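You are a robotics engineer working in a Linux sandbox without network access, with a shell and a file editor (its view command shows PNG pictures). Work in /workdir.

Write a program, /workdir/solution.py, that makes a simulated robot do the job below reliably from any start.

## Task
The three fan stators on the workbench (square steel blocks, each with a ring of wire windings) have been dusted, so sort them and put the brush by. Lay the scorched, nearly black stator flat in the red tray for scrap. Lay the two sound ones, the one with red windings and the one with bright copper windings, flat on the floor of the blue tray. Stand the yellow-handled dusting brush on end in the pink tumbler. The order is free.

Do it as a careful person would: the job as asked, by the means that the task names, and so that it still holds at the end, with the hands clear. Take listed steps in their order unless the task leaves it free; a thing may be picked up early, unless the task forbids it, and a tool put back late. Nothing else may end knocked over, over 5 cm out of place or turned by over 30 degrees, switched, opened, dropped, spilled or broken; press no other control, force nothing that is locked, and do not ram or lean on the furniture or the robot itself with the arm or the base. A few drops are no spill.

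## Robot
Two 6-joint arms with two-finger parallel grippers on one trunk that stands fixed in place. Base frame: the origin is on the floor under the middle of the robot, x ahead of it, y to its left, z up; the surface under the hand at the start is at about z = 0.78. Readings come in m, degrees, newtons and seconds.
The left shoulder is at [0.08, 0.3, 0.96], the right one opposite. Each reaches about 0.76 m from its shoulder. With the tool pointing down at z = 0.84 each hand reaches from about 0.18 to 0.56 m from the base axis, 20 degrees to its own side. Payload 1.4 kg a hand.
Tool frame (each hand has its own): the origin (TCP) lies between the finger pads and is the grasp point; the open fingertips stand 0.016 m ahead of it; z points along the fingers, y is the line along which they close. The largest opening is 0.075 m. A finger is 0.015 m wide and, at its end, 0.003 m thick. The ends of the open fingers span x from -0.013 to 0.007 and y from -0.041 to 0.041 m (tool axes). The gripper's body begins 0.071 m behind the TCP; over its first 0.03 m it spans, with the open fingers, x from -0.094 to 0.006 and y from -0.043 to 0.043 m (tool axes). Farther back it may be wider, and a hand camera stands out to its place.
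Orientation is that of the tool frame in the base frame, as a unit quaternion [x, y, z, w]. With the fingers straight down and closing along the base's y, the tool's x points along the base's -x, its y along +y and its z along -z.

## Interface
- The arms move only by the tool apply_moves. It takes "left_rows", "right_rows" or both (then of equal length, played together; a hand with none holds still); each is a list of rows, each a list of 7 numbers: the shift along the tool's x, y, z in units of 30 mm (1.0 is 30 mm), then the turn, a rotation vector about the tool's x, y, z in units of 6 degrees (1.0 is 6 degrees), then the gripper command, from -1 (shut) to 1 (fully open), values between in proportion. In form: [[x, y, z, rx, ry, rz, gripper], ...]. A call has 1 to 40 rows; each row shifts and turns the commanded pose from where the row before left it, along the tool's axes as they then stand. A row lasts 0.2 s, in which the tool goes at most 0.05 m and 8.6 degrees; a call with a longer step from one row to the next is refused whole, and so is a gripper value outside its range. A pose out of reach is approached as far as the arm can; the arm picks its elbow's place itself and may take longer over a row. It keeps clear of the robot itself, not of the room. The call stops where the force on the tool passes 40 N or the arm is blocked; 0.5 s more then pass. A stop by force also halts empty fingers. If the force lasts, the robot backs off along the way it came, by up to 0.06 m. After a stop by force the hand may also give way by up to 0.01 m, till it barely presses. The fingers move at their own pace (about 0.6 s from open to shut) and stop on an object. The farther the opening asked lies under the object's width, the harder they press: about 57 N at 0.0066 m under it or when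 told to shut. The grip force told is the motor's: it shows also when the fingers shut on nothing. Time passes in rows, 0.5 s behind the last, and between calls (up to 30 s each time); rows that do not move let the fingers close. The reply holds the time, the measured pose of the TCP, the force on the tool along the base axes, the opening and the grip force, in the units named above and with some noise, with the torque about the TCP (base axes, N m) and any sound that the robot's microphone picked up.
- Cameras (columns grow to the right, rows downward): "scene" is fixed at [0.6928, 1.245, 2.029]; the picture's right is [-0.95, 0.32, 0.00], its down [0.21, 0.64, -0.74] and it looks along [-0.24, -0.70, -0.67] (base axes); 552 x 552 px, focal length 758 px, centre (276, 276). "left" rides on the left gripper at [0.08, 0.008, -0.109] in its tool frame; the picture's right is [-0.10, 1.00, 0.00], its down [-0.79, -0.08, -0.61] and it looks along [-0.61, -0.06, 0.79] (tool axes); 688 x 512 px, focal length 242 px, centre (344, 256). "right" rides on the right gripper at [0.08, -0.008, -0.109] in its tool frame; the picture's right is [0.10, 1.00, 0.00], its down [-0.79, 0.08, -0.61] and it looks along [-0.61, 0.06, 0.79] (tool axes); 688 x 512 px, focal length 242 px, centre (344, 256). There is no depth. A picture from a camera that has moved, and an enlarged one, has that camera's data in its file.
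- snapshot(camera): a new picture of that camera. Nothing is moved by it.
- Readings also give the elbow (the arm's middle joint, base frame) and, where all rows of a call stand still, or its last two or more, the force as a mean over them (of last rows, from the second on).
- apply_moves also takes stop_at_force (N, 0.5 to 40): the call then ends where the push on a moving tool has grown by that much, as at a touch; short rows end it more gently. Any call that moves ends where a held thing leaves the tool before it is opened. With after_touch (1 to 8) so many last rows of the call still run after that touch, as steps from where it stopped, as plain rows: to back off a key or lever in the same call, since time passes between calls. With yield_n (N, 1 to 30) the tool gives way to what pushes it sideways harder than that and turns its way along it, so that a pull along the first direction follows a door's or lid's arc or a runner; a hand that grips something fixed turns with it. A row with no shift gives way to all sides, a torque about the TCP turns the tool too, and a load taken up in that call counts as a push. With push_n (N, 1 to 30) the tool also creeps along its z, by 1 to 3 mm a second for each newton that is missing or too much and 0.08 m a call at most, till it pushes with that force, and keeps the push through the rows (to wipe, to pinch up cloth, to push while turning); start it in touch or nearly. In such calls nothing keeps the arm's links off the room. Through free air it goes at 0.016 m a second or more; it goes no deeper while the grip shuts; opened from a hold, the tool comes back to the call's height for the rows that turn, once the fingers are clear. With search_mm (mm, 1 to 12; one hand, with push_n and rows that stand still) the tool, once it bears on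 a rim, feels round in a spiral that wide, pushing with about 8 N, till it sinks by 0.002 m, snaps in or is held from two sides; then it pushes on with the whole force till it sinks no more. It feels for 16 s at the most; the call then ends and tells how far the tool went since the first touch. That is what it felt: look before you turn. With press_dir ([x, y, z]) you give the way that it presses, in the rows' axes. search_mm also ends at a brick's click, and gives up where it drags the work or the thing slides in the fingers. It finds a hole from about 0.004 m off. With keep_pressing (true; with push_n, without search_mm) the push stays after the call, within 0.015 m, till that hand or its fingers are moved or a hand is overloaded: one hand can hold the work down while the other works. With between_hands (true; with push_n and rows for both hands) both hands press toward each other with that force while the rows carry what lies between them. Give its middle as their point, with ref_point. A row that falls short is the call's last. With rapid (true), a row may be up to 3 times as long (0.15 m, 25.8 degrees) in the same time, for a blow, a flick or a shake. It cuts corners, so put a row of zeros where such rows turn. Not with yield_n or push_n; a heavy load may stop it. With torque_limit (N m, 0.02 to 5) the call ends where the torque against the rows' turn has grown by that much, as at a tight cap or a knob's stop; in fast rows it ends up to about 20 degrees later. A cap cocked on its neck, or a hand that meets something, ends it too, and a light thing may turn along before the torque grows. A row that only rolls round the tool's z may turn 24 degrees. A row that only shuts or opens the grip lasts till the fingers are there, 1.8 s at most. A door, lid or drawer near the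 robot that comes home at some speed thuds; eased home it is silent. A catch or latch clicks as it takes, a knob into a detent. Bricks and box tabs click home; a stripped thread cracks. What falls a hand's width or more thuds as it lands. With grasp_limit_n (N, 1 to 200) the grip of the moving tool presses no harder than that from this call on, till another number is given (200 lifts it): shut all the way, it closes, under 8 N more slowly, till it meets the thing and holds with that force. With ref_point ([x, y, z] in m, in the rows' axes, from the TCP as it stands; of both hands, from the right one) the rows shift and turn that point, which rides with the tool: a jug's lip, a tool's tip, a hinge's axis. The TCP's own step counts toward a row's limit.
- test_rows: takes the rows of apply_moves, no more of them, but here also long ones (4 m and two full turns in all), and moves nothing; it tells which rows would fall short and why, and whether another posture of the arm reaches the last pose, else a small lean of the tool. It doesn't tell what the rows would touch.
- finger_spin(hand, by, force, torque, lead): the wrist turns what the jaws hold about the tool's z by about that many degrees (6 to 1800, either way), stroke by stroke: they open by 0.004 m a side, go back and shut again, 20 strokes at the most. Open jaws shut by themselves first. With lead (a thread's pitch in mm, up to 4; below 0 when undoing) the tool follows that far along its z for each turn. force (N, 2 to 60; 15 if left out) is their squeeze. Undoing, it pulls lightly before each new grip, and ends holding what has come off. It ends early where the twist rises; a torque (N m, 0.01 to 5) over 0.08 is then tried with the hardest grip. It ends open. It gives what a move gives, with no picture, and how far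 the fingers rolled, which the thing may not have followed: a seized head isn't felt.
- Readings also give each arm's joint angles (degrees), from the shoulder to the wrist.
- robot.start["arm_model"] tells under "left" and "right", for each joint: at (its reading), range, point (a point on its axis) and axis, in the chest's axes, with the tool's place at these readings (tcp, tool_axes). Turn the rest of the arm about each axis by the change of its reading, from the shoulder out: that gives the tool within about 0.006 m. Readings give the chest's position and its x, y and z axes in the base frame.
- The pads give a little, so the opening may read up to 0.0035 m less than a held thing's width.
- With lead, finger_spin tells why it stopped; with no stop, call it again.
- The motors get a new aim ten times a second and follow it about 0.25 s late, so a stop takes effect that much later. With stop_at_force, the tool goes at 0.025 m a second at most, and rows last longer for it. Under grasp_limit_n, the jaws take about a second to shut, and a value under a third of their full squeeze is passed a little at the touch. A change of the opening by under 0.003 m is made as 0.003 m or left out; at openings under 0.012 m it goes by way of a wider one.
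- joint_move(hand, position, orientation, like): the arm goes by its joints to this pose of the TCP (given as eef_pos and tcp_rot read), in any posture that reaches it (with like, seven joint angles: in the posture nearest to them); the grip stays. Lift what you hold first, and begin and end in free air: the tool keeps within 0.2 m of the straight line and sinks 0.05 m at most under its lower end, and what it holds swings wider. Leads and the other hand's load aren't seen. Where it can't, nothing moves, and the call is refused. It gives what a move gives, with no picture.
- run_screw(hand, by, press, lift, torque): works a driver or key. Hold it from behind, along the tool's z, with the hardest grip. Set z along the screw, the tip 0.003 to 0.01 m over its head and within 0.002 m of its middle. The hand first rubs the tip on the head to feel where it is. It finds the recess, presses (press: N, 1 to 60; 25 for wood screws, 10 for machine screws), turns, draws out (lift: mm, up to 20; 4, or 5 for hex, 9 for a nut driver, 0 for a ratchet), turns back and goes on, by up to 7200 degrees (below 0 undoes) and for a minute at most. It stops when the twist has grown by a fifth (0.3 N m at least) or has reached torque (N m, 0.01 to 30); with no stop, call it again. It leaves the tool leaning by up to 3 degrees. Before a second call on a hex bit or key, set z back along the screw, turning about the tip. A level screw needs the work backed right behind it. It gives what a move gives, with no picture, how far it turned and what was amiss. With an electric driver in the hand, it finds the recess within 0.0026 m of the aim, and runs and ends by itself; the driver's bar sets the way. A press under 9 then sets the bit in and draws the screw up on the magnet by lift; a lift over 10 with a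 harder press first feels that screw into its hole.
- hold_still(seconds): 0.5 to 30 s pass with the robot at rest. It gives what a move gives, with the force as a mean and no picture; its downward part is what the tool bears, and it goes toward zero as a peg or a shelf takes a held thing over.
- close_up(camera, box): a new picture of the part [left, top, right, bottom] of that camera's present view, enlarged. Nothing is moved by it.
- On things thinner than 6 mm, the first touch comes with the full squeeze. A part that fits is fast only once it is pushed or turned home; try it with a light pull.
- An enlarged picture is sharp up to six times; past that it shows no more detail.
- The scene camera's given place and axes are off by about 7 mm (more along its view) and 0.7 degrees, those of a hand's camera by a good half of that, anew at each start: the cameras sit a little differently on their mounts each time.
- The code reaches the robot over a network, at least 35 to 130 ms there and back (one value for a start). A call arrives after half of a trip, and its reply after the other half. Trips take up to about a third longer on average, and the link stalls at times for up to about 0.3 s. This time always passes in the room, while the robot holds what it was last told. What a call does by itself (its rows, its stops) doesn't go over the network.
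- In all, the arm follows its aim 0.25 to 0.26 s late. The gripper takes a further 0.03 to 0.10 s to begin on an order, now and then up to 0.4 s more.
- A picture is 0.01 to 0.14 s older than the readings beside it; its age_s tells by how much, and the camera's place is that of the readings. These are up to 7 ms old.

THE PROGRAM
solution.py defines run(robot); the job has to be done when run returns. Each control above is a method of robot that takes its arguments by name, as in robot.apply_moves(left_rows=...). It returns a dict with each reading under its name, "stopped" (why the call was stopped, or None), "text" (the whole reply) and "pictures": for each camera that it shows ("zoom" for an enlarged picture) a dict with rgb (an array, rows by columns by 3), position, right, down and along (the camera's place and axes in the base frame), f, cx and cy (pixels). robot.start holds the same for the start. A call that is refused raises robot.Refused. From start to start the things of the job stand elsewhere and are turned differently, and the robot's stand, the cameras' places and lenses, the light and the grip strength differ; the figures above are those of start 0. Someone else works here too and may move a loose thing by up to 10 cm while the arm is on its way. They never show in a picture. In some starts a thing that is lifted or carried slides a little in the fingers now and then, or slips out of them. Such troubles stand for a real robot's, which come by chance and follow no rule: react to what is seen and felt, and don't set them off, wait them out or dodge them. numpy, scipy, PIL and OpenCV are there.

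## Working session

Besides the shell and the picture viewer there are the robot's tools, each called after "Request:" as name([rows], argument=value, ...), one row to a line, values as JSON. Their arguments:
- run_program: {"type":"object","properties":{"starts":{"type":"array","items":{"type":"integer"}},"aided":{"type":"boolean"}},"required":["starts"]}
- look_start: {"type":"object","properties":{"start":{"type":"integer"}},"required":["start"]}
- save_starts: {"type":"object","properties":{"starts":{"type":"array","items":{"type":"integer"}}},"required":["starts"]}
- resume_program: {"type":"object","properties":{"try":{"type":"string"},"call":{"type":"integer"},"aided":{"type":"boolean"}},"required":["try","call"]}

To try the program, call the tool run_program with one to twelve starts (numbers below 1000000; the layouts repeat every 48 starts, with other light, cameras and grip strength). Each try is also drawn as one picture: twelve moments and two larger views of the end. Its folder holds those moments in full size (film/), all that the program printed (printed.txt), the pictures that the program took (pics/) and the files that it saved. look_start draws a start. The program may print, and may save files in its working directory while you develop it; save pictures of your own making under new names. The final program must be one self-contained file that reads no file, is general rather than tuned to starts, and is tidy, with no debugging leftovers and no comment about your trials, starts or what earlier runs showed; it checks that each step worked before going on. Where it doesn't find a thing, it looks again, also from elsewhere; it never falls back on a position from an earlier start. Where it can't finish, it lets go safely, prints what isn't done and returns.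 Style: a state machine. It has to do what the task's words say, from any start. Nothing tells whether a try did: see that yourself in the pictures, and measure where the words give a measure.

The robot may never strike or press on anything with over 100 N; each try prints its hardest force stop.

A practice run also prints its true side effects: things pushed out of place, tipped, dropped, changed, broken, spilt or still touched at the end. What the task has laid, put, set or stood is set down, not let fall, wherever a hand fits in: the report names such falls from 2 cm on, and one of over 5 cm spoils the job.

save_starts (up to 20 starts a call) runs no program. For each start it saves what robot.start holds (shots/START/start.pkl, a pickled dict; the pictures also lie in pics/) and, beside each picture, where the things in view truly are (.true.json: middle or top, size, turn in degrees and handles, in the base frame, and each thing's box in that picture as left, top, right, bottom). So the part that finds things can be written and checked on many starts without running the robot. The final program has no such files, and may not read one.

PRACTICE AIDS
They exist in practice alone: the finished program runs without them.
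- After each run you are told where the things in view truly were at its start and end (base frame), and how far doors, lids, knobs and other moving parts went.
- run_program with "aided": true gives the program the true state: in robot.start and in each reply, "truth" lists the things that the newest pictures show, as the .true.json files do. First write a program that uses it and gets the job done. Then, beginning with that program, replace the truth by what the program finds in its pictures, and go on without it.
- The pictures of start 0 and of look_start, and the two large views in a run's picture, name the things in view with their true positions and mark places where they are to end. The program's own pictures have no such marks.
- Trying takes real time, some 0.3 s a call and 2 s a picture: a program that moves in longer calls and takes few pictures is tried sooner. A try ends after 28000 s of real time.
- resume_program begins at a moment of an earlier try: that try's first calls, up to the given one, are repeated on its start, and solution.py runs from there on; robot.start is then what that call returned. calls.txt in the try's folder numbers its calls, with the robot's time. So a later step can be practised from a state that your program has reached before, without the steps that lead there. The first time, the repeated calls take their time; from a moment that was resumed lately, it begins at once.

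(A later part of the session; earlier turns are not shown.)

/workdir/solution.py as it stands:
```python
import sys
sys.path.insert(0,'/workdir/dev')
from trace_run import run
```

```bash
cd /workdir/dev; ls; wc -l p*.py build.py; cat build.py; ls /workdir; ls /workdir/tries 2>/dev/null | tail
```

```text
__pycache__
brief.py
build.py
camfix.pkl
common.py
ed.py
exp1.py
feat0.py
fits.py
kin.py
kin2.py
mont.py
p1_body.py
p2_vision.py
p3_survey.py
p4_hand.py
p5_plan.py
p6_job.py
rt.py
show.py
t1.py
t10.py
t11.py
t12.py
t13.py
t14.py
t15.py
t16.py
t17.py
t18.py
t19.py
t2.py
t20.py
t21.py
t22.py
t23.py
t24.py
t25.py
t26.py
t27.py
t28.py
t29.py
t3.py
t30.py
t31.py
t32.py
t33.py
t34.py
t4.py
t5.py
t6.py
t7.py
t8.py
t9.py
tab.py
tab2.py
trace_run.py
vt.py
whole.py
  355 p1_body.py
  368 p2_vision.py
  218 p3_survey.py
  208 p4_hand.py
  201 p5_plan.py
  350 p6_job.py
   10 build.py
 1710 total
import sys
parts=['p1_body','p2_vision','p3_survey','p4_hand','p5_plan','p6_job']
out=''
for p in parts:
    s=open(f'/workdir/dev/{p}.py').read()
    out+=s if p==parts[0] else '\n\n'+s.split('#--\n',1)[1].lstrip('\n')
open('/workdir/dev/whole.py','w').write(out)
if 'final' in sys.argv: open('/workdir/solution.py','w').write(out)
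else: open('/workdir/solution.py','w').write("import sys\nsys.path.insert(0,'/workdir/dev')\nfrom trace_run import run\n")
print(len(out.splitlines()),'lines')
dev
pics
runs
shots
solution.py
start0
view
```

```bash
cd /workdir/dev; cat p1_body.py p2_vision.py
```

```text
"""Sort three fan stators into two trays and stand the dusting brush in the tumbler."""
from collections import Counter
from contextlib import suppress
from dataclasses import dataclass, replace
from enum import Enum, auto

import cv2
import numpy as np
from scipy.optimize import linear_sum_assignment
from scipy.spatial.transform import Rotation, Slerp

UP = np.array([0.0, 0.0, 1.0])
BENCH = 0.78
FULL_GAP = 0.075

# Outer sizes of the things of the job, along their own axes.
SIZES = {
    "scorched stator": (0.062, 0.062, 0.044),
    "red stator": (0.060, 0.060, 0.038),
    "copper stator": (0.062, 0.062, 0.047),
    "brush": (0.161, 0.031, 0.010),
    "tumbler": (0.065, 0.065, 0.098),
    "red tray": (0.140, 0.140, 0.050),
    "blue tray": (0.200, 0.140, 0.028),
}
GOALS = {
    "scorched stator": "red tray",
    "red stator": "blue tray",
    "copper stator": "blue tray",
    "brush": "tumbler",
}
STATORS = [name for name in GOALS if name.endswith("stator")]
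TRAY_WALL = 0.004
TRAY_FLOOR = 0.003
TUMBLER_FLOOR = 0.007

# The plate of the trunk that bears the arms.
PLATE_MIDDLE = np.array([0.041, 0.0, 0.825])
PLATE_HALF = np.array([0.121, 0.4335, 0.030])


# ---------------------------------------------------------------- geometry

def dot(a, b):
    return np.einsum("...i,...i->...", a, b)


def norm(v):
    return np.sqrt(dot(v, v))


def unit(v):
    return v / norm(v)[..., None]


def turn(rotvec):
    """Rotation matrices of rotation vectors (radians)."""
    rotvec = np.asarray(rotvec, float)
    matrices = Rotation.from_rotvec(rotvec.reshape(-1, 3)).as_matrix()
    return matrices.reshape(rotvec.shape + (3,))


def about(axis, degrees):
    """Rotation matrices about the x (0), y (1) or z (2) axis."""
    return turn(np.radians(degrees)[..., None] * np.eye(3)[axis])


def grid(*ranges):
    """Every combination of the given values, as one flat array for each range."""
    return [a.ravel() for a in np.meshgrid(*ranges, indexing="ij")]


def ramp(value, off, on):
    """0 at off, 1 at on, and no farther."""
    return np.clip((value - off) / (on - off), 0, 1)


def circle(count, radius=1.0, z=0.0):
    angles = np.arange(count) * 2 * np.pi / count
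    return np.stack([radius * np.cos(angles), radius * np.sin(angles), 0 * angles + z], axis=-1)


def frame(x, y, z):
    """The corners of a level rectangle, the first one twice."""
    return np.array([(x, y, z), (-x, y, z), (-x, -y, z), (x, -y, z), (x, y, z)])


def box_distance(points, half):
    beyond = [np.abs(points[..., i]) - size for i, size in enumerate(half)]
    outside = np.sqrt(sum(np.maximum(gap, 0) ** 2 for gap in beyond))
    return outside + np.minimum(np.maximum.reduce(beyond), 0)


@dataclass
class Pose:
    """A place p and a rotation matrix R, or arrays of them."""
    p: np.ndarray
    R: np.ndarray

    def __matmul__(self, other):
        return Pose(self.p + dot(self.R, other.p[..., None, :]), self.R @ other.R)

    def __getitem__(self, index):
        return Pose(self.p[index], self.R[index])

    @classmethod
    def turned(cls, R):
        return cls(np.zeros(R.shape[:-1]), R)

    def flat(self):
        return Pose(self.p.reshape(-1, 3), self.R.reshape(-1, 3, 3))

    def inverse(self):
        back = np.swapaxes(self.R, -1, -2)
        return Pose(-dot(back, self.p[..., None, :]), back)

    def shifted(self, shift):
        p = self.p + shift
        return Pose(p, np.broadcast_to(self.R, p.shape + (3,)))

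    def to_world(self, points):
        return self.p[..., None, :] + points @ np.swapaxes(self.R, -1, -2)

    def to_local(self, points):
        return (points - self.p) @ self.R


ORIGIN = Pose.turned(np.eye(3))


def moved(pose, changes):
    """The pose shifted (m) and turned (radians) along the base's axes."""
    return Pose(pose.p + changes[..., :3], turn(changes[..., 3:]) @ pose.R)


def change_between(start, end):
    """The shift and turn by which one pose is moved to another."""
    return np.concatenate([end.p - start.p, Rotation.from_matrix(end.R @ start.R.T).as_rotvec()])


def within(change, metres, degrees):
    return norm(change[:3]) < metres and norm(change[3:]) < np.radians(degrees)


def maximise(worth, start, spread, rounds, count=100):
    """Evolution strategy: the best of some rounds of trials spread about a start."""
    rng = np.random.default_rng(0)
    mean, shape = np.array(start, float), np.diag(spread)
    best, best_worth = mean, -np.inf
    for _ in range(rounds):
        trials = mean + rng.normal(size=(count, len(shape))) @ shape
        trials[0], trials[1] = best, mean
        values = worth(trials)
        elite = trials[np.argsort(-values)[:count // 7]]
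        best, best_worth = elite[0], values.max()
        shape = (elite - 0.5 * (mean + elite.mean(axis=0))) / np.sqrt(len(elite))
        mean = elite.mean(axis=0)
    return best, best_worth


def tool_axes(heading, lean):
    """Fingers down, then leaning away from the camera towards the heading (degrees)."""
    return about(2, heading) @ about(1, 180.0 - np.asarray(lean))


@dataclass
class Thing:
    name: str
    pose: Pose

    @property
    def kind(self):
        return self.name.split()[-1]

    @property
    def half(self):
        return np.array(SIZES[self.name]) / 2

    def distance(self, points):
        """Signed distance of points from the thing; a tray counts by its walls only."""
        local, half = self.pose.to_local(points), self.half
        if self.kind == "tumbler":
            flat = np.stack([norm(local[..., :2]), local[..., 2]], axis=-1)
            return box_distance(flat, half[1:])
        if self.kind == "tray":
            wall = box_distance(local[..., :2], half[:2] - TRAY_WALL / 2)
            return box_distance(np.stack([wall, local[..., 2]], axis=-1), [TRAY_WALL / 2, half[2]])
        return box_distance(local, half - 0.004) - 0.004

    def balls(self):
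        """Balls (x, y, z, radius) in the thing's own frame that stand for its outside."""
        if self.kind == "brush":
            x = np.linspace(-0.0755, 0.0755, 9)
            return np.stack([x, 0 * x, 0 * x, 0 * x + 0.005], axis=-1)
        side, ring = self.half[0] - 0.009, self.half[2] - 0.009
        centres = [frame(side, side, 0)[:4], circle(8, side, ring), circle(8, side, -ring)]
        return np.insert(np.concatenate(centres), 3, 0.009, axis=1)

    @property
    def bottom(self):
        """The height of its lowest point."""
        return lowest(carried(self.pose, self.balls())) if self.name in GOALS else (
            self.pose.p[..., 2] - self.half[2])

    @property
    def is_flat(self):
        return abs(self.pose.R[2, 2]) > 0.99

    @property
    def foot(self):
        """The lower end of its length."""
        return self.pose.p - self.pose.R[:, 0] * np.sign(self.pose.R[2, 0]) * self.half[0]

    def resting(self, floor, way=UP):
        """The thing slid along a way till it touches a floor."""
        shift = np.multiply.outer(floor - self.bottom, way / way[2])
        return Thing(self.name, self.pose.shifted(shift))

    def holds(self, thing):
        """Whether this tray or tumbler has the thing in it as the job asks."""
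        if self.kind == "tumbler":
            return abs(thing.pose.R[2, 0]) > 0.8 and self.distance(thing.foot) < 0.003
        inside = box_distance(self.pose.to_local(thing.pose.p), self.half[:2] - 0.028) < 0
        return inside and thing.is_flat

    def spun(self, degrees, axis=UP):
        return Thing(self.name, Pose(self.pose.p, turn(np.radians(degrees) * axis) @ self.pose.R))


def floor_at(point, things):
    """The height of the bench, or of a tray's floor, under a point."""
    in_tray = any(thing.kind == "tray" and box_distance(thing.pose.to_local(point), thing.half[:2]) < 0
                  for thing in things)
    return BENCH + TRAY_FLOOR * in_tray


# ---------------------------------------------------------------- the robot's body

class Arm:
    """Closed-form kinematics and a ball model of one arm.

    Joints: swing, shoulder, elbow, wrist pitch, wrist yaw, roll (radians).
    """
    UPPER, FORE, WRIST, HAND = 0.264, 0.2522, 0.0741, 0.1662
    SHOULDER_OFFSET, TCP_OFFSET, CRANK = 0.02, 0.0441, 0.2402

    # One finger in the tool's axes: x, z and half of its thickness there.
    FINGER = np.array([
        (-0.005, 0.0135, 0.002), (0.005, 0.0135, 0.002), (-0.011, 0, 0.004), (0.003, 0, 0.004),
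        (-0.025, -0.02, 0.007), (0, -0.02, 0.007), (-0.045, -0.04, 0.01), (-0.024, -0.04, 0.01),
        (-0.003, -0.04, 0.01), (-0.082, -0.06, 0.013), (-0.045, -0.06, 0.013),
        (-0.006, -0.06, 0.013)])
    PALM = np.array([
        (-0.082, -0.031, -0.08, 0.013), (-0.082, 0.031, -0.08, 0.013), (-0.082, 0, -0.09, 0.02),
        (-0.006, -0.031, -0.08, 0.013), (-0.006, 0.031, -0.08, 0.013), (-0.006, 0, -0.08, 0.013),
        (-0.044, 0, -0.1, 0.033), (-0.044, 0, -0.14, 0.033), (-0.044, 0, -0.175, 0.035),
        (0.015, 0, -0.126, 0.01), (0.045, 0, -0.126, 0.012), (0.085, 0, -0.125, 0.019)])

    def __init__(self, side):
        self.side = side
        self.base = np.array([0.06, 0.3 * side, 0.96])
        self.low = np.radians([-148, -88, 34, -88, -88, -118])
        self.high = np.radians([148, 118, 175, 88, 88, 118])

    def solve(self, pose):
        """Joint angles for tool poses; out of reach, the elbow ends past its limit."""
        x, z = pose.R[..., 0], pose.R[..., 2]
        wrist = pose.p - self.HAND * z - self.TCP_OFFSET * x - self.base
        swing = np.arctan2(wrist[..., 1], wrist[..., 0])
        out = np.stack([np.cos(swing), np.sin(swing), 0 * swing], axis=-1)
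        slope = np.arctan2(dot(z, out), z[..., 2]) % (2 * np.pi)
        r = dot(wrist, out) - self.SHOULDER_OFFSET - self.WRIST * np.sin(slope)
        h = wrist[..., 2] - self.WRIST * np.cos(slope)
        cosine = (r * r + h * h - self.UPPER ** 2 - self.FORE ** 2) / (2 * self.UPPER * self.FORE)
        bend = np.arccos(np.clip(cosine, -1, 1))
        shoulder = np.arctan2(r, h) - np.arctan2(self.FORE * np.sin(bend),
                                                 self.UPPER + self.FORE * np.cos(bend))
        elbow = bend + self.CRANK
        yaw = np.arcsin(np.clip(dot(z, np.cross(UP, out)), -1, 1))
        unrolled = np.cos(slope)[..., None] * out - np.sin(slope)[..., None] * UP
        roll = np.arctan2(dot(x, np.cross(z, unrolled)), dot(x, unrolled))
        return np.stack([swing, shoulder, elbow, slope - shoulder - elbow, yaw, roll], axis=-1)

    def slack(self, q):
        """Degrees to the nearest joint limit; negative for postures that can't be had."""
        return np.degrees(np.minimum(q - self.low, self.high - q).min(axis=-1))

    def links(self, q):
        """The tool's pose, and balls (x, y, z, radius) along the arm."""
        swing, shoulder, elbow, pitch, yaw, roll = np.moveaxis(q, -1, 0)
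        out = np.stack([np.cos(swing), np.sin(swing), 0 * swing], axis=-1)

        def sloping(angle):
            return np.sin(angle)[..., None] * out + np.cos(angle)[..., None] * UP

        slope = shoulder + elbow + pitch
        at_shoulder = self.base + self.SHOULDER_OFFSET * out
        at_elbow = at_shoulder + self.UPPER * sloping(shoulder)
        at_pitch = at_elbow + self.FORE * sloping(shoulder + elbow - self.CRANK)
        at_wrist = at_pitch + self.WRIST * sloping(slope)
        z = np.cos(yaw)[..., None] * sloping(slope) + np.sin(yaw)[..., None] * np.cross(UP, out)
        unrolled = sloping(slope + np.pi / 2)
        x = np.cos(roll)[..., None] * unrolled + np.sin(roll)[..., None] * np.cross(z, unrolled)
        tool = Pose(at_wrist + self.HAND * z + self.TCP_OFFSET * x,
                    np.stack([x, np.cross(z, x), z], axis=-1))
        centres = [at_elbow + (at_pitch - at_elbow) * t for t in np.linspace(0, 1, 5)]
        centres += [0.3 * at_shoulder + 0.7 * at_elbow, at_wrist - 0.055 * unrolled]
        centres = np.stack(centres, axis=-2)
        return tool, np.concatenate([centres, np.full(centres.shape[:-1] + (1,), 0.048)], axis=-1)

    def hand_balls(self, gap):
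        x, z, r = self.FINGER.T
        fingers = [np.stack([x, sign * (gap / 2 + r), z, r], axis=-1) for sign in (-1, 1)]
        return np.concatenate(fingers + [self.PALM])

    def balls(self, q, gap):
        """Balls for the fingers, then the palm, the camera and the arm, in the base frame."""
        tool, links = self.links(q)
        return np.concatenate([carried(tool, self.hand_balls(gap)), links], axis=-2)


def carried(pose, balls):
    """Balls given in a moving frame, at that frame's poses."""
    centres = pose.to_world(balls[:, :3])
    radii = np.broadcast_to(balls[:, 3:], centres.shape[:-1] + (1,))
    return np.concatenate([centres, radii], axis=-1)


def trunk_distance(points):
    """Distance from the plate that bears the arms, their feet on it and the mast."""
    plate = box_distance(points - PLATE_MIDDLE, PLATE_HALF)
    mast = norm(points[..., :2] - [-0.04, 0]) - 0.04
    mirrored = np.abs(points - [0.06, 0, 0.93]) - [0, 0.3, 0]
    return np.minimum(np.minimum(plate, mast), box_distance(mirrored, [0.045, 0.045, 0.07]))


def lowest(balls):
    return (balls[..., 2] - balls[..., 3]).min(axis=-1)


def clearance(balls, things, berth=0.007):
    """The least room between sets of balls and the trunk or the things; the tumbler gets a berth."""
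    points = balls[..., :3]
    room = trunk_distance(points)
    for thing in things:
        room = np.minimum(room, thing.distance(points) - berth * (thing.kind == "tumbler"))
    return (room - balls[..., 3]).min(axis=-1)


def sight_room(points, eye, balls):
    """How far the line from each point to the eye stays outside a set of balls."""
    rays = unit(eye - points)[..., None, :]
    offsets = balls[..., None, :, :3] - points[..., None, :]
    nearest = np.maximum(dot(offsets, rays), 0)[..., None] * rays
    return (norm(offsets - nearest) - balls[..., None, :, 3]).min(axis=-1)
from p1_body import *
#--
# ---------------------------------------------------------------- seeing

FINEST = 2500.0  # pixels a metre; finer pictures are shrunk to this

# The feature by which each thing is spotted from afar, and the width of its patch.
LOOKS = {"stator": ("wire", 0.06), "brush": ("yellow", 0.06), "tumbler": ("pink", 0.06),
         "red tray": ("red", 0.14), "blue tray": ("blue", 0.16)}

# The brush from tail to bristles: place along it, half width and half thickness.
BRUSH_OUTLINE = np.array([
    (-0.0795, 0.0035, 0.003), (-0.064, 0.007, 0.005), (-0.050, 0.0085, 0.005),
    (-0.036, 0.0085, 0.005), (-0.006, 0.0065, 0.005), (0.004, 0.008, 0.005),
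    (0.018, 0.0125, 0.005), (0.050, 0.013, 0.005), (0.078, 0.0165, 0.005)])
TAIL_END, FERRULE_END = -0.064, 0.050

# The outline of an open finger, as the hand's camera sees it.
FINGER_OUTLINE = np.array([
    (-0.0324, 0.0375, -0.0250), (-0.0035, 0.0367, 0.0114), (0.0045, 0.0384, 0.0164),
    (0.0054, 0.0396, 0.0155), (0.0001, 0.0480, -0.0057), (0.0078, 0.0572, -0.0480)])


def blur(image, sigma):
< truncated lines 380-410 >
... mm pixels a millimetre; the bench's wood sets the tint."""
    logs = np.log(blur(rgb.astype(np.float32), 0.7) + 8)
    light = logs.mean(axis=2)
    red, blue = blur(logs[..., 0] - logs[..., 1], 0.8), blur(logs[..., 2] - logs[..., 1], 0.8)
    wood = (np.abs(red - 0.18) < 0.12) & (np.abs(blue + 0.24) < 0.12)
    if wood.mean() > 0.1:
        red, blue = red - np.median(red[wood]) + 0.18, blue - np.median(blue[wood]) - 0.21
    usual_light = np.median(light[wood] if wood.mean() > 0.1 else light)

    tone = np.dstack([light, 1.5 * red, 1.5 * blue])
    gx, gy = (cv2.Sobel(tone, -1, *order, scale=1 / 8) for order in ((1, 0), (0, 1)))
    xx, yy, xy = (blur(dot(a, b), 0.8) for a, b in ((gx, gx), (gy, gy), (gx, gy)))
    strength = xx + yy + 0.025 ** 2

    disc = cv2.getStructuringElement(cv2.MORPH_ELLIPSE, (2 * max(1, int(1.5 * mm)) + 1,) * 2)
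    glints = np.minimum(cv2.morphologyEx(light, cv2.MORPH_TOPHAT, disc), 0.35)
    smooth = blur(light, 0.4 * mm)
    ring = np.round(3.2 * mm * circle(8)[:, :2]).astype(int)
    around = np.min([np.roll(smooth, step, axis=(0, 1)) for step in ring], axis=0)
    return {
        "edge cos": (xx - yy) / strength,
        "edge sin": 2 * xy / strength,
        "wire": ramp(blur(glints, 1.2 * mm), 0.05, 0.14) * ramp(blur(red, 1.2 * mm), 0.14, 0.28),
        "glint": ramp(glints, 0.03, 0.15),
        "hole": ramp(around - smooth, 0.03, 0.35),
        "red": ramp(red, 0.4, 0.6) * ramp(blue + 0.5 * red, -0.1, 0.05),
        "blue": ramp(blue - red, 0.25, 0.5),
        "yellow": ramp(blue, -0.45, -0.7) * ramp(red + 0.25 * blue, 0.2, 0.08),
        "straw": ramp(red + blue, -0.12, -0.22) * ramp(red, 0.0, 0.06),
        "orange": ramp(red, 0.33, 0.48) * ramp(blue + 0.5 * red, -0.05, -0.2),
        "pink": ramp(blue, -0.17, -0.11) * ramp(red, 0.04, 0.09) * ramp(red, 0.33, 0.26),
        "grey": ramp(red - blue, 0.3, 0.15) * ramp(blue - red, 0.3, 0.15) * ramp(light, 5.1, 4.7),
        "wood": ramp(np.hypot(red - 0.18, blue + 0.22), 0.13, 0.08),
        "glow": light - usual_light + 1.6 * red - 1.3 * blue,
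        "hue": red + blue,
    }


class View:
    """A picture made ready for finding things at about a distance from its camera.

    Solids (distance functions) and balls are what may stand in the way.
    """

    def __init__(self, picture, distance, solids=(), balls=None):
        self.picture = picture.shrunk(min(1.0, FINEST * distance / picture.focal))
        self.eye = picture.pose.p
        self.mm = self.picture.focal / distance / 1000
        self.maps = feature_maps(self.picture.rgb, self.mm)
        self.blurred = {}
        self.solids, self.balls = solids, balls

    def map(self, name, haze):
        if (name, haze) not in self.blurred:
            self.blurred[name, haze] = blur(self.maps[name].astype(np.float32), haze * self.mm)
        return self.blurred[name, haze]

    def sample(self, name, pixels, haze):
        """A map, blurred by haze millimetres, at rows of pixels."""
        spots = (pixels - 0.5).astype(np.float32)
        return cv2.remap(self.map(name, haze), spots, None, cv2.INTER_LINEAR)

    def shows(self, points):
        pixels = self.picture.project(points)
        shown = ((pixels > 1) & (pixels < self.picture.size - 1)).all(axis=-1)
        for solid in self.solids:
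            shown &= unblocked(points, self.eye, solid, last=0.15)
        if self.balls is not None:
            shown &= sight_room(points, self.eye, self.balls) > 0.004
        return shown

    def match(self, marks, poses, haze):
        """How well the picture bears out a thing's marks at each pose; 1 at the very best."""
        total = np.zeros(len(poses.p))
        for mark in marks:
            pixels = self.picture.project(poses.to_world(mark.points))
            if mark.feature == "edge":
                ahead = self.picture.project(poses.to_world(mark.points + 0.001 * mark.along))
                u, v = np.moveaxis(ahead - pixels, -1, 0)
                values = ((v * v - u * u) * self.sample("edge cos", pixels, haze)
                          - 2 * u * v * self.sample("edge sin", pixels, haze)) / (u * u + v * v + 1e-9)
            else:
                values = self.sample(mark.feature, pixels, haze)
            total += mark.weight * values.mean(axis=-1)
        return total


@dataclass
class Mark:
    """Points of a thing at which a feature shows, or with a negative weight must not."""
    feature: str
    weight: float
    points: np.ndarray
    along: np.ndarray = None

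    def where(self, keep):
        along = None if self.along is None else self.along[keep]
        return Mark(self.feature, self.weight, self.points[keep], along)


def edges(weight, lines, count):
    """An edge mark with count points on each piece of some lines of corners."""
    starts = np.concatenate([line[:-1] for line in lines])
    steps = np.concatenate([np.diff(line, axis=0) for line in lines])
    shares = (np.arange(count)[:, None, None] + 0.5) / count
    return Mark("edge", weight, (starts + shares * steps).reshape(-1, 3),
                np.tile(unit(steps), (count, 1)))


def unblocked(points, eye, distance, first=0.003, last=0.07):
    """Which points have a ray to the eye that is free over a stretch of it."""
    steps = np.minimum(np.arange(first, last, 0.0035), norm(eye - points)[:, None])[..., None]
    return distance(points[:, None] + unit(eye - points)[:, None] * steps).min(axis=1) > 0


def stator_marks(half, eye):
    side, wire, coil = half[0], 0.0062, 0.0232
    face, crown = half[2] - 2 * wire, half[2] - wire

    def solid(p):
        radius = norm(p[..., :2])
        block = np.maximum(box_distance(p, [side - 0.001, side - 0.001, face]), 0.017 - radius)
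        return np.minimum(block, np.hypot(radius - coil, np.abs(p[..., 2]) - crown) - wire) + 0.0005

    def seen(mark):
        return mark.where(unblocked(mark.points, eye, solid))

    near = np.sign(eye[2])
    windings = [circle(20, coil + wire * np.cos(a), sign * (crown + wire * np.sin(a)))
                for a in np.radians([15, 90, 165]) for sign in (1, -1)]
    halo = np.concatenate([circle(24, side + 0.005, near * z) for z in (face, crown)]
                          + [circle(8, 0.008, near * crown), circle(8, 0.016, 0)])
    beside = halo[unblocked(halo, eye, lambda p: np.hypot(
        norm(p[..., :2]) - coil, np.abs(p[..., 2]) - crown) - wire - 0.002, first=-0.06)]
    corner, across = side - 0.0045, unit(np.cross(eye, UP))
    flanks = [corner * np.sign(way) + 0.0045 * way + np.outer([-face, face], UP)
              for way in (across, -across)]
    facing = ramp(abs(unit(eye)[2]), 0.15, 0.45)
    return [seen(Mark("wire", 0.35, np.concatenate(windings))), Mark("wire", -0.35, beside),
            seen(Mark("hole", 0.3 * facing, frame(corner, corner, near * face)[:4])),
            seen(edges(0.35, [frame(side, side, face), frame(side, side, -face)], 10)),
            edges(0.3 * (1 - facing), flanks, 6)]


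def brush_marks(eye):
    x = np.linspace(BRUSH_OUTLINE[0, 0], BRUSH_OUTLINE[-1, 0], 33)
    width, depth = (np.interp(x, BRUSH_OUTLINE[:, 0], BRUSH_OUTLINE[:, i]) for i in (1, 2))
    spine = np.outer(x, [1, 0, 0])
    across = unit(np.cross(eye, [1, 0, 0]))
    flank = np.outer(np.hypot(width * across[1], depth * across[2]), across)
    handle, tail = (x > TAIL_END + 0.002) & (x < FERRULE_END), x < TAIL_END - 0.002
    inside = [spine[handle] + share * flank[handle] for share in (-0.6, 0, 0.6)]
    outside = [spine + sign * (flank + 0.004 * across) for sign in (-1, 1)]
    return [Mark("yellow", 0.55, np.concatenate(inside)),
            Mark("yellow", -0.45, np.concatenate(outside)),
            Mark("orange", 0.1, spine[tail]), Mark("yellow", -0.05, spine[tail]),
            edges(0.35, [spine + flank, spine - flank], 1)]


def tumbler_marks(half, eye):
    rim = circle(36, half[0] - 0.001, half[2])
    foot = circle(36, half[0] - 0.006, 0.001 - half[2])
    across = unit(np.cross(eye, UP))
    sides = [np.stack([sign * half[0] * across + half * UP,
                       sign * (half[0] - 0.005) * across - half * UP]) for sign in (-1, 1)]
    mouth = np.concatenate([circle(16, share * half[0], half[2]) for share in (0.4, 0.8)])
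    halo = circle(36, half[0] + 0.006, half[2])
    base = edges(0.05, [np.concatenate([foot, foot[:1]])], 1)
    return [Mark("pink", 0.3, mouth), Mark("pink", -0.3, halo[halo @ eye < 0]),
            Mark("glint", 0.2, rim), edges(0.25, [np.concatenate([rim, rim[:1]])], 1),
            edges(0.2, sides, 12), base.where(base.points[:, :2] @ eye[:2] > 0)]


def tray_marks(name, eye):
    tray = Thing(name, ORIGIN)
    x, y, z = tray.half

    def loops(grown):
        return [frame(x + grown, y + grown, z), frame(x + grown, y + grown, -z)]

    def walls(points):
        return tray.distance(points) + 0.0005

    halo = edges(0, loops(0.006), 8).points
    outline = edges(0.4, loops(0) + [frame(x - TRAY_WALL, y - TRAY_WALL, TRAY_FLOOR - z)], 8)
    colour = name.split()[0]
    return [Mark(colour, 0.6, edges(0, loops(-0.005) + loops(-0.035), 6).points),
            Mark(colour, -0.6, halo[unblocked(halo, eye, lambda p: walls(p) - 0.003, -0.12, 0.12)]),
            outline.where(unblocked(outline.points, eye, walls, last=0.12))]


def marks_in(view, thing):
    """The marks of a thing that a view can show; one mostly hidden counts for less."""
    eye = thing.pose.to_local(view.eye)
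    if thing.kind == "stator":
        marks = stator_marks(thing.half, eye)
    elif thing.kind == "tumbler":
        marks = tumbler_marks(thing.half, eye)
    else:
        marks = brush_marks(eye) if thing.kind == "brush" else tray_marks(thing.name, eye)
    shown = []
    for mark in marks:
        if mark.feature == "edge" and thing.kind != "brush":
            mark = mark.where(np.abs(dot(mark.along, unit(eye - mark.points))) < 0.93)
        keep = view.shows(thing.pose.to_world(mark.points))
        if keep.any() and mark.weight:
            share = min(1.0, 2.5 * keep.mean())
            shown.append(replace(mark.where(keep), weight=mark.weight * share))
    return shown


@dataclass
class Doubt:
    """How far a guess may be off: sideways at most, and as a rule in place (m) and turn (degrees)."""
    reach: float
    side: float
    height: float
    tilt: float
    spin: float


def fit(view, guesses, doubt, axes=np.eye(3)):
    """The thing that best explains the view, and its match; the doubt holds along the given axes."""
    tilt, spin = np.radians([doubt.tilt, doubt.spin])
    likely = np.array([doubt.side, doubt.side, doubt.height, tilt, tilt, spin])
    spread = np.minimum(likely, [0.004, 0.004, 0.008, 0.12, 0.12, 0.12])
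    steps = np.arange(-int(doubt.reach / 0.006), int(doubt.reach / 0.006) + 1) * 0.006
    shifts = np.stack(grid(steps, steps, *[[0.0]] * 4), axis=-1)

    def changed(guess, changes):
        along_base = np.concatenate([changes[..., :3] @ axes.T, changes[..., 3:] @ axes.T], axis=-1)
        return Thing(guess.name, moved(guess.pose, along_base))

    def improve(guess, change, haze, narrowing):
        marks = marks_in(view, changed(guess, change))

        def worth(changes):
            oddness = np.log1p((changes / (2 * likely + 1e-9)) ** 2).sum(axis=-1)
            return view.match(marks, changed(guess, changes).pose, haze) - 0.02 * oddness

        if narrowing is None:
            values = worth(shifts)
            return values.max(), guess, shifts[values.argmax()]
        change, value = maximise(worth, change, spread * narrowing, 8)
        return value, guess, change

    found = [(0, guess, np.zeros(6)) for guess in guesses]
    for haze, narrowing, keep in ((4.0, None, 7), (1.5, 1.0, 2), (0.5, 0.4, 1), (0.3, 0.15, 1)):
        found = [improve(guess, change, haze, narrowing) for _, guess, change in found]
        found = sorted(found, key=lambda result: -result[0])[:keep]
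    thing = changed(*found[0][1:])
    return thing, view.match(marks_in(view, thing), thing.pose[None], 0.5)[0]


def plate_marks(eye):
    x, y, z = PLATE_HALF
    outline = edges(1.0, [frame(x, y, z) + PLATE_MIDDLE, frame(x, y, -z) + PLATE_MIDDLE], 30)
    return [outline.where(unblocked(outline.points, eye, trunk_distance))]


def finger_marks(tool, gap):
    finger = FINGER_OUTLINE + [0, (gap - FULL_GAP) / 2, 0]
    flesh = finger[[1, 4]].mean(axis=0) + np.outer(np.linspace(0, 0.8, 8),
                                                   finger[[0, 5]].mean(axis=0) - finger[1])
    sides = ([1, -1, 1], [1, 1, 1])
    return [edges(1.0, [tool.to_world(finger * side) for side in sides], 10),
            Mark("grey", 0.3, tool.to_world(np.concatenate([flesh * side for side in sides])))]


def mount_error(picture, marks, shift, degrees):
    """How a camera really sits in its stated axes, judged by marks on the robot, and the match."""
    view = View(picture, norm(marks[0].points.mean(axis=0) - picture.pose.p))
    marks = [mark.where(view.shows(mark.points)) for mark in marks]
    if not all(len(mark.points) for mark in marks):
        return ORIGIN, 0.0
    likely = np.repeat([shift, np.radians(degrees)], 3)

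    def worth(changes, pixels):
        seeming = picture.pose @ moved(ORIGIN, changes).inverse() @ picture.pose.inverse()
        return view.match(marks, seeming, pixels / view.mm) - 0.003 * norm(changes / likely) ** 2

    change, match = np.zeros(6), 0.0
    for pixels, widening in ((3.0, 1.5), (1.0, 0.5), (0.4, 0.2)):
        change, match = maximise(lambda c: worth(c, pixels), change, likely * widening, 6, 300)
    return moved(ORIGIN, change), match


def spots(view, name, count, decoy=None):
    """The places over the bench that look most like a thing from afar, best first.

    A decoy is a tray whose walls look alike and are left out.
    """
    feature, width = LOOKS["stator" if name in STATORS else name]
    x, y = np.meshgrid(np.arange(-0.15, 0.9, 0.01), np.arange(-0.7, 0.7, 0.01))
    points = np.stack([x, y, 0 * x + BENCH + 0.9 * SIZES[name][2]], axis=-1)
    look = view.sample(feature, view.picture.project(points), 4.0)
    if decoy:
        clear = unblocked(points.reshape(-1, 3), view.eye, lambda p: decoy.distance(p) - 0.012, -0.06, 0.02)
        look *= clear.reshape(look.shape)
    peaks = blur(look, width / 0.04) - blur(look, width / 0.015)
    peaks[box_distance(points - PLATE_MIDDLE, PLATE_HALF[:2]) < 0] = 0
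    found = []
    while len(found) < count and peaks.max() > 0.02:
        found.append(points.reshape(-1, 3)[peaks.argmax()])
        peaks[norm(points - found[-1]) < 0.8 * width] = 0
    return found


def winding_colour(view, stator):
    """How brightly a stator's windings glow beside the bench, and how red they are."""
    windings = stator_marks(stator.half, stator.pose.to_local(view.eye))[0]
    points = stator.pose.to_world(windings.points)
    pixels = view.picture.project(points[view.shows(points) | ~view.shows(points).any()])[None]
    return np.array([np.median(view.sample(name, pixels, 1.0)) for name in ("glow", "hue")])
```

```bash
cd /workdir/dev; sed -n 20,58p p2_vision.py; cat p3_survey.py
```

```text
    (-0.0324, 0.0375, -0.0250), (-0.0035, 0.0367, 0.0114), (0.0045, 0.0384, 0.0164),
    (0.0054, 0.0396, 0.0155), (0.0001, 0.0480, -0.0057), (0.0078, 0.0572, -0.0480)])


def blur(image, sigma):
    return cv2.GaussianBlur(image, (0, 0), max(sigma, 0.3))


@dataclass
class Picture:
    rgb: np.ndarray
    pose: Pose
    focal: float
    centre: np.ndarray

    @classmethod
    def read(cls, data):
        axes = np.stack([data["right"], data["down"], data["along"]], axis=-1)
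        pose = Pose(np.array(data["position"]), Rotation.from_matrix(axes).as_matrix())
        return cls(data["rgb"], pose, data["f"], np.array([data["cx"], data["cy"]]))

    @property
    def size(self):
        return np.array(self.rgb.shape[1::-1])

    def project(self, points):
        local = self.pose.to_local(points)
        return self.centre + self.focal * local[..., :2] / np.maximum(local[..., 2:], 0.005)

    def shrunk(self, scale):
        rgb = cv2.resize(self.rgb, None, fx=scale, fy=scale, interpolation=cv2.INTER_AREA)
        return Picture(rgb, self.pose, self.focal * scale, self.centre * scale)


def feature_maps(rgb, mm):
    """What each pixel looks like, at mm pixels a millimetre; the bench's wood sets the tint."""
    logs = np.log(blur(rgb.astype(np.float32), 0.7) + 8)
    light = logs.mean(axis=2)
    red, blue = blur(logs[..., 0] - logs[..., 1], 0.8), blur(logs[..., 2] - logs[..., 1], 0.8)
from p2_vision import *
#--

# ---------------------------------------------------------------- cameras

# The least match with which a thing counts as seen.
SEEN = {"stator": 0.42, "brush": 0.45, "tumbler": 0.45, "tray": 0.38}
SURE = 0.55

# Glow and hue of each stator's windings, and how much these vary.
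WINDING_COLOURS = {"scorched stator": (0.1, 0.11), "red stator": (0.85, 0.24),
                   "copper stator": (0.75, 0.08)}
WINDING_SPREAD = np.array([0.2, 0.06])


class Camera:
    """A camera on a hand, or the scene camera that watches both, with its stated place put right."""

    def __init__(self, robot, name, hand=None, watched=()):
        self.robot, self.name, self.hand, self.watched = robot, name, hand, watched
        self.whole = Picture.read(robot.start["pictures"][name])
        self.seat = hand.stated.inverse() @ self.whole.pose if hand else self.whole.pose
        self.error, self.trust = ORIGIN, 0.0

    @property
    def pose(self):
        return (self.hand.pose if self.hand else ORIGIN) @ self.seat @ self.error

    def snapshot(self, box=None):
        if box:
            reply = self.robot.close_up(camera=self.name, box=box)
        else:
            reply = self.robot.snapshot(camera=self.name)
        return Picture.read(reply["pictures"]["zoom" if box else self.name])

    def put_right(self, picture):
        belief = self.hand.pose @ self.hand.stated.inverse() if self.hand else ORIGIN
        return replace(picture, pose=belief @ picture.pose @ self.error)

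    def calibrate(self):
        """Find the camera's true seat from the empty fingers or the trunk, until that is sure."""
        if self.trust > (0.9 if self.hand else 0.4):
            return
        picture = self.snapshot()
        if self.hand:
            marks = finger_marks(self.hand.stated, self.hand.gap)
            error, match = mount_error(picture, marks, 0.004, 0.3)
        else:
            error, match = mount_error(picture, plate_marks(picture.pose.p), 0.007, 0.5)
        if match > max(self.trust, 0.3):
            self.error, self.trust = error, match

    def overview(self):
        picture = self.put_right(self.snapshot())
        return View(picture, 1.25 * (picture.pose.p[2] - BENCH))

    def view(self, thing, margin, others=()):
        """An enlarged view of a thing and a margin round it; None if that is out of the picture."""
        whole = replace(self.whole, pose=self.pose)
        radius = norm(thing.half[:2]) + margin
        outline = [circle(12, radius, z) for z in (-radius / 2, radius / 2)]
        pixels = whole.project(thing.pose.p + np.concatenate(outline))
        low = np.clip(pixels.min(axis=0), 0, whole.size).astype(int)
        high = np.clip(pixels.max(axis=0), 0, whole.size).astype(int)
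        if (high - low).min() < 12:
            return None
        small = (high - low).max() < 0.75 * whole.size.max()
        picture = self.snapshot([*low.tolist(), *high.tolist()] if small else None)
        if self.hand:
            balls = carried(self.hand.pose, self.hand.arm.hand_balls(self.hand.gap)[:-3])
        else:
            balls = np.concatenate([hand.balls() for hand in self.watched])
        solids = [trunk_distance] + [other.distance for other in others
                                     if norm(other.pose.p - thing.pose.p) < 0.25]
        return View(self.put_right(picture), norm(thing.pose.p - whole.pose.p), solids, balls)


def levelled(thing, pivot):
    """The thing turned about a pivot till the one of its axes that is most upright is quite so."""
    axis = thing.pose.R[:, np.abs(thing.pose.R[2]).argmax()]
    if abs(axis[2]) < 0.98:
        return thing
    righting = turn(np.cross(axis * np.sign(axis[2]), UP))
    return Thing(thing.name, Pose(pivot + righting @ (thing.pose.p - pivot), righting @ thing.pose.R))


class Survey:
    """What one camera makes out of the job's things from where it is."""

    def __init__(self, camera, known, clues):
        self.camera, self.known, self.clues = camera, known, clues
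        self.overview = camera.overview()
        self.found = {}
        self.stators = []  # each with its view, not yet named
        for name in ("tumbler", "red tray", "blue tray"):
            self.keep(*self.best_lying(name))
        self.find_stators()
        self.find_brush()

    def keep(self, thing, match):
        if thing and match > SEEN[thing.kind]:
            self.found[thing.name] = thing

    def others(self, name):
        """The things that may hide this one."""
        return [thing for thing in self.found.values() if thing.name != name]

    def fit_resting(self, view, name, spot, turns, reach, tilt=0.0):
        """The best fit of a thing that rests on the bench or in a tray, in one of some turns."""
        ray, hand = spot - view.eye, self.camera.hand
        middle = Thing(name, Pose(spot, np.eye(3))).resting(BENCH, ray if "tray" not in name else UP)
        floor = floor_at(spot, self.others(name)) if name in GOALS else BENCH
        guesses = [Thing(name, Pose(middle.pose.p, R)).resting(floor, ray) for R in turns]
        doubt = Doubt(reach, 1.0, 0.008 if hand or tilt else 0.0, max(tilt, 4.0 * bool(hand)), 90.0)
        thing, match = fit(view, guesses, doubt)
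        thing = levelled(thing, hand.pose.p if hand else thing.pose.p)
        return thing.resting(floor, thing.pose.p - view.eye), match

    def best_lying(self, name):
        reach = 0.09 if "tray" in name else 0.06
        span = {"tumbler": 1, "red tray": 90, "blue tray": 180, "brush": 360}[name]
        best = None, 0.0
        for spot in spots(self.overview, name, 3):
            view = self.camera.view(Thing(name, Pose(spot, np.eye(3))), reach * 0.6, self.others(name))
            if view and best[1] < 0.7:
                found = self.fit_resting(view, name, spot, about(2, np.arange(0, span, 15.0)), reach)
                best = max(best, found, key=lambda result: result[1])
            if best[1] >= 0.7:
                break
        return best

    def stator_trials(self, last):
        """Places to try for a stator, and whether for one that leans or stands on edge there.

        First come their last places and where wire shows, then round the places where one is
        lost. Only there can one have tipped.
        """
        wire = spots(self.overview, STATORS[0], 12, self.found.get("red tray"))
        for spot in last + wire:
            yield spot, False
        lost = [place for place in last if self.is_free(place, 0.05)]
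        for spot in wire + lost:
            if any(norm(spot - place) < 0.16 for place in lost):
                yield spot, True
        for place in lost:
            for step in circle(6, 0.055):
                yield from ((place + step, False), (place + step, True))

    def is_free(self, place, room):
        return all(norm(place - stator.pose.p) > room for stator, _ in self.stators)

    def find_stators(self):
        spin, tilt = grid(np.arange(0, 360, 20.0), [30.0, 60.0, 90.0])
        lying, leaning = about(2, np.arange(0, 90, 15.0)), about(2, spin) @ about(0, tilt)
        last = [self.known[name].pose.p if name in self.known else self.clues[name]
                for name in STATORS if name in self.known or name in self.clues]
        last, unsure = [np.append(place[:2], BENCH + 0.025) for place in last], []
        for spot, tipped in self.stator_trials(last):
            if len(self.stators) == len(STATORS):
                break
            guess = Thing(STATORS[0], Pose(spot, np.eye(3)))
            view = self.is_free(spot, 0.045) and self.camera.view(guess, 0.035, self.others(guess.name))
            if not view:
                continue
            fits = [self.fit_resting(view, name, spot, leaning if tipped else lying, 0.036, 12.0 * tipped)
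                    for name in ("red stator", "copper stator")]
            stator, match = max(fits, key=lambda result: result[1])
            match -= 0.06 * tipped
            if match > SURE and self.is_free(stator.pose.p, 0.04):
                self.stators.append((stator, view))
            elif match > SEEN["stator"] and any(norm(spot - place) < 0.16 for place in last):
                unsure.append((match, stator, view))
        for _, stator, view in sorted(unsure, key=lambda result: -result[0]):
            if len(self.stators) < len(STATORS) and self.is_free(stator.pose.p, 0.04):
                self.stators.append((stator, view))
        self.name_stators()

    def name_stators(self):
        """Tell them apart by their windings' colours and by where they were before."""
        costs = np.zeros((len(self.stators), len(STATORS)))
        for i, (stator, view) in enumerate(self.stators):
            colour = winding_colour(view, stator)
            for j, name in enumerate(STATORS):
                gone = norm(self.known[name].pose.p - stator.pose.p) if name in self.known else 1.0
                stayed = ramp(gone, 0.07, 0.035) if self.camera.hand else ramp(gone, 0.04, 0.02)
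                costs[i, j] = norm((colour - WINDING_COLOURS[name]) / WINDING_SPREAD) ** 2 - 25 * stayed
        for i, j in zip(*linear_sum_assignment(costs)):
            stator, view = self.stators[i]
            tilt = 0.0 if stator.is_flat else 6.0
            self.found[STATORS[j]], _ = self.fit_resting(
                view, STATORS[j], stator.pose.p, stator.pose.R[None], 0.012, tilt)

    def find_brush(self):
        """Unless it plainly lies on the bench, a stood or lost brush may be in the tumbler."""
        tumbler = self.found.get("tumbler", self.known.get("tumbler"))
        lying, match = self.best_lying("brush")
        self.keep(lying, match)
        if "brush" in self.known:
            doubtful = abs(self.known["brush"].pose.R[2, 0]) > 0.8 and match < 0.7
        else:
            doubtful = "brush" in self.clues and match < SURE
        if tumbler and doubtful:
            self.keep(*self.brush_in(tumbler))

    def brush_in(self, tumbler):
        """Often seen end on, a standing brush is judged by how much of its colour shows."""
        view = self.camera.view(Thing("brush", tumbler.pose.shifted(0.06 * UP)), 0.0, [tumbler])
        if view is None:
            return None, 0.0
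        x, y = np.meshgrid(*[np.arange(-0.06, 0.061, 0.002)] * 2)
        over = tumbler.pose.p + np.stack([x, y, 0 * x + 0.075], axis=-1)
        area = view.sample("straw", view.picture.project(over), 1.0).sum() * 0.002 ** 2
        way, lean, spin, end = grid(np.arange(0, 360, 60.0), [16.0], [0.0, 60.0, 120.0], [-90.0, 90.0])
        turns = about(2, way) @ about(1, lean) @ about(2, spin) @ about(1, end)
        guesses = [Thing("brush", Pose(tumbler.pose.p + 0.036 * R[:, 0] * np.sign(R[2, 0]), R))
                   for R in turns]
        brush, _ = fit(view, guesses, Doubt(0.012, 0.008, 0.004, 8.0, 45.0))
        return brush if tumbler.holds(brush) else guesses[0], area / (4 * np.prod(brush.half[1:]))
```

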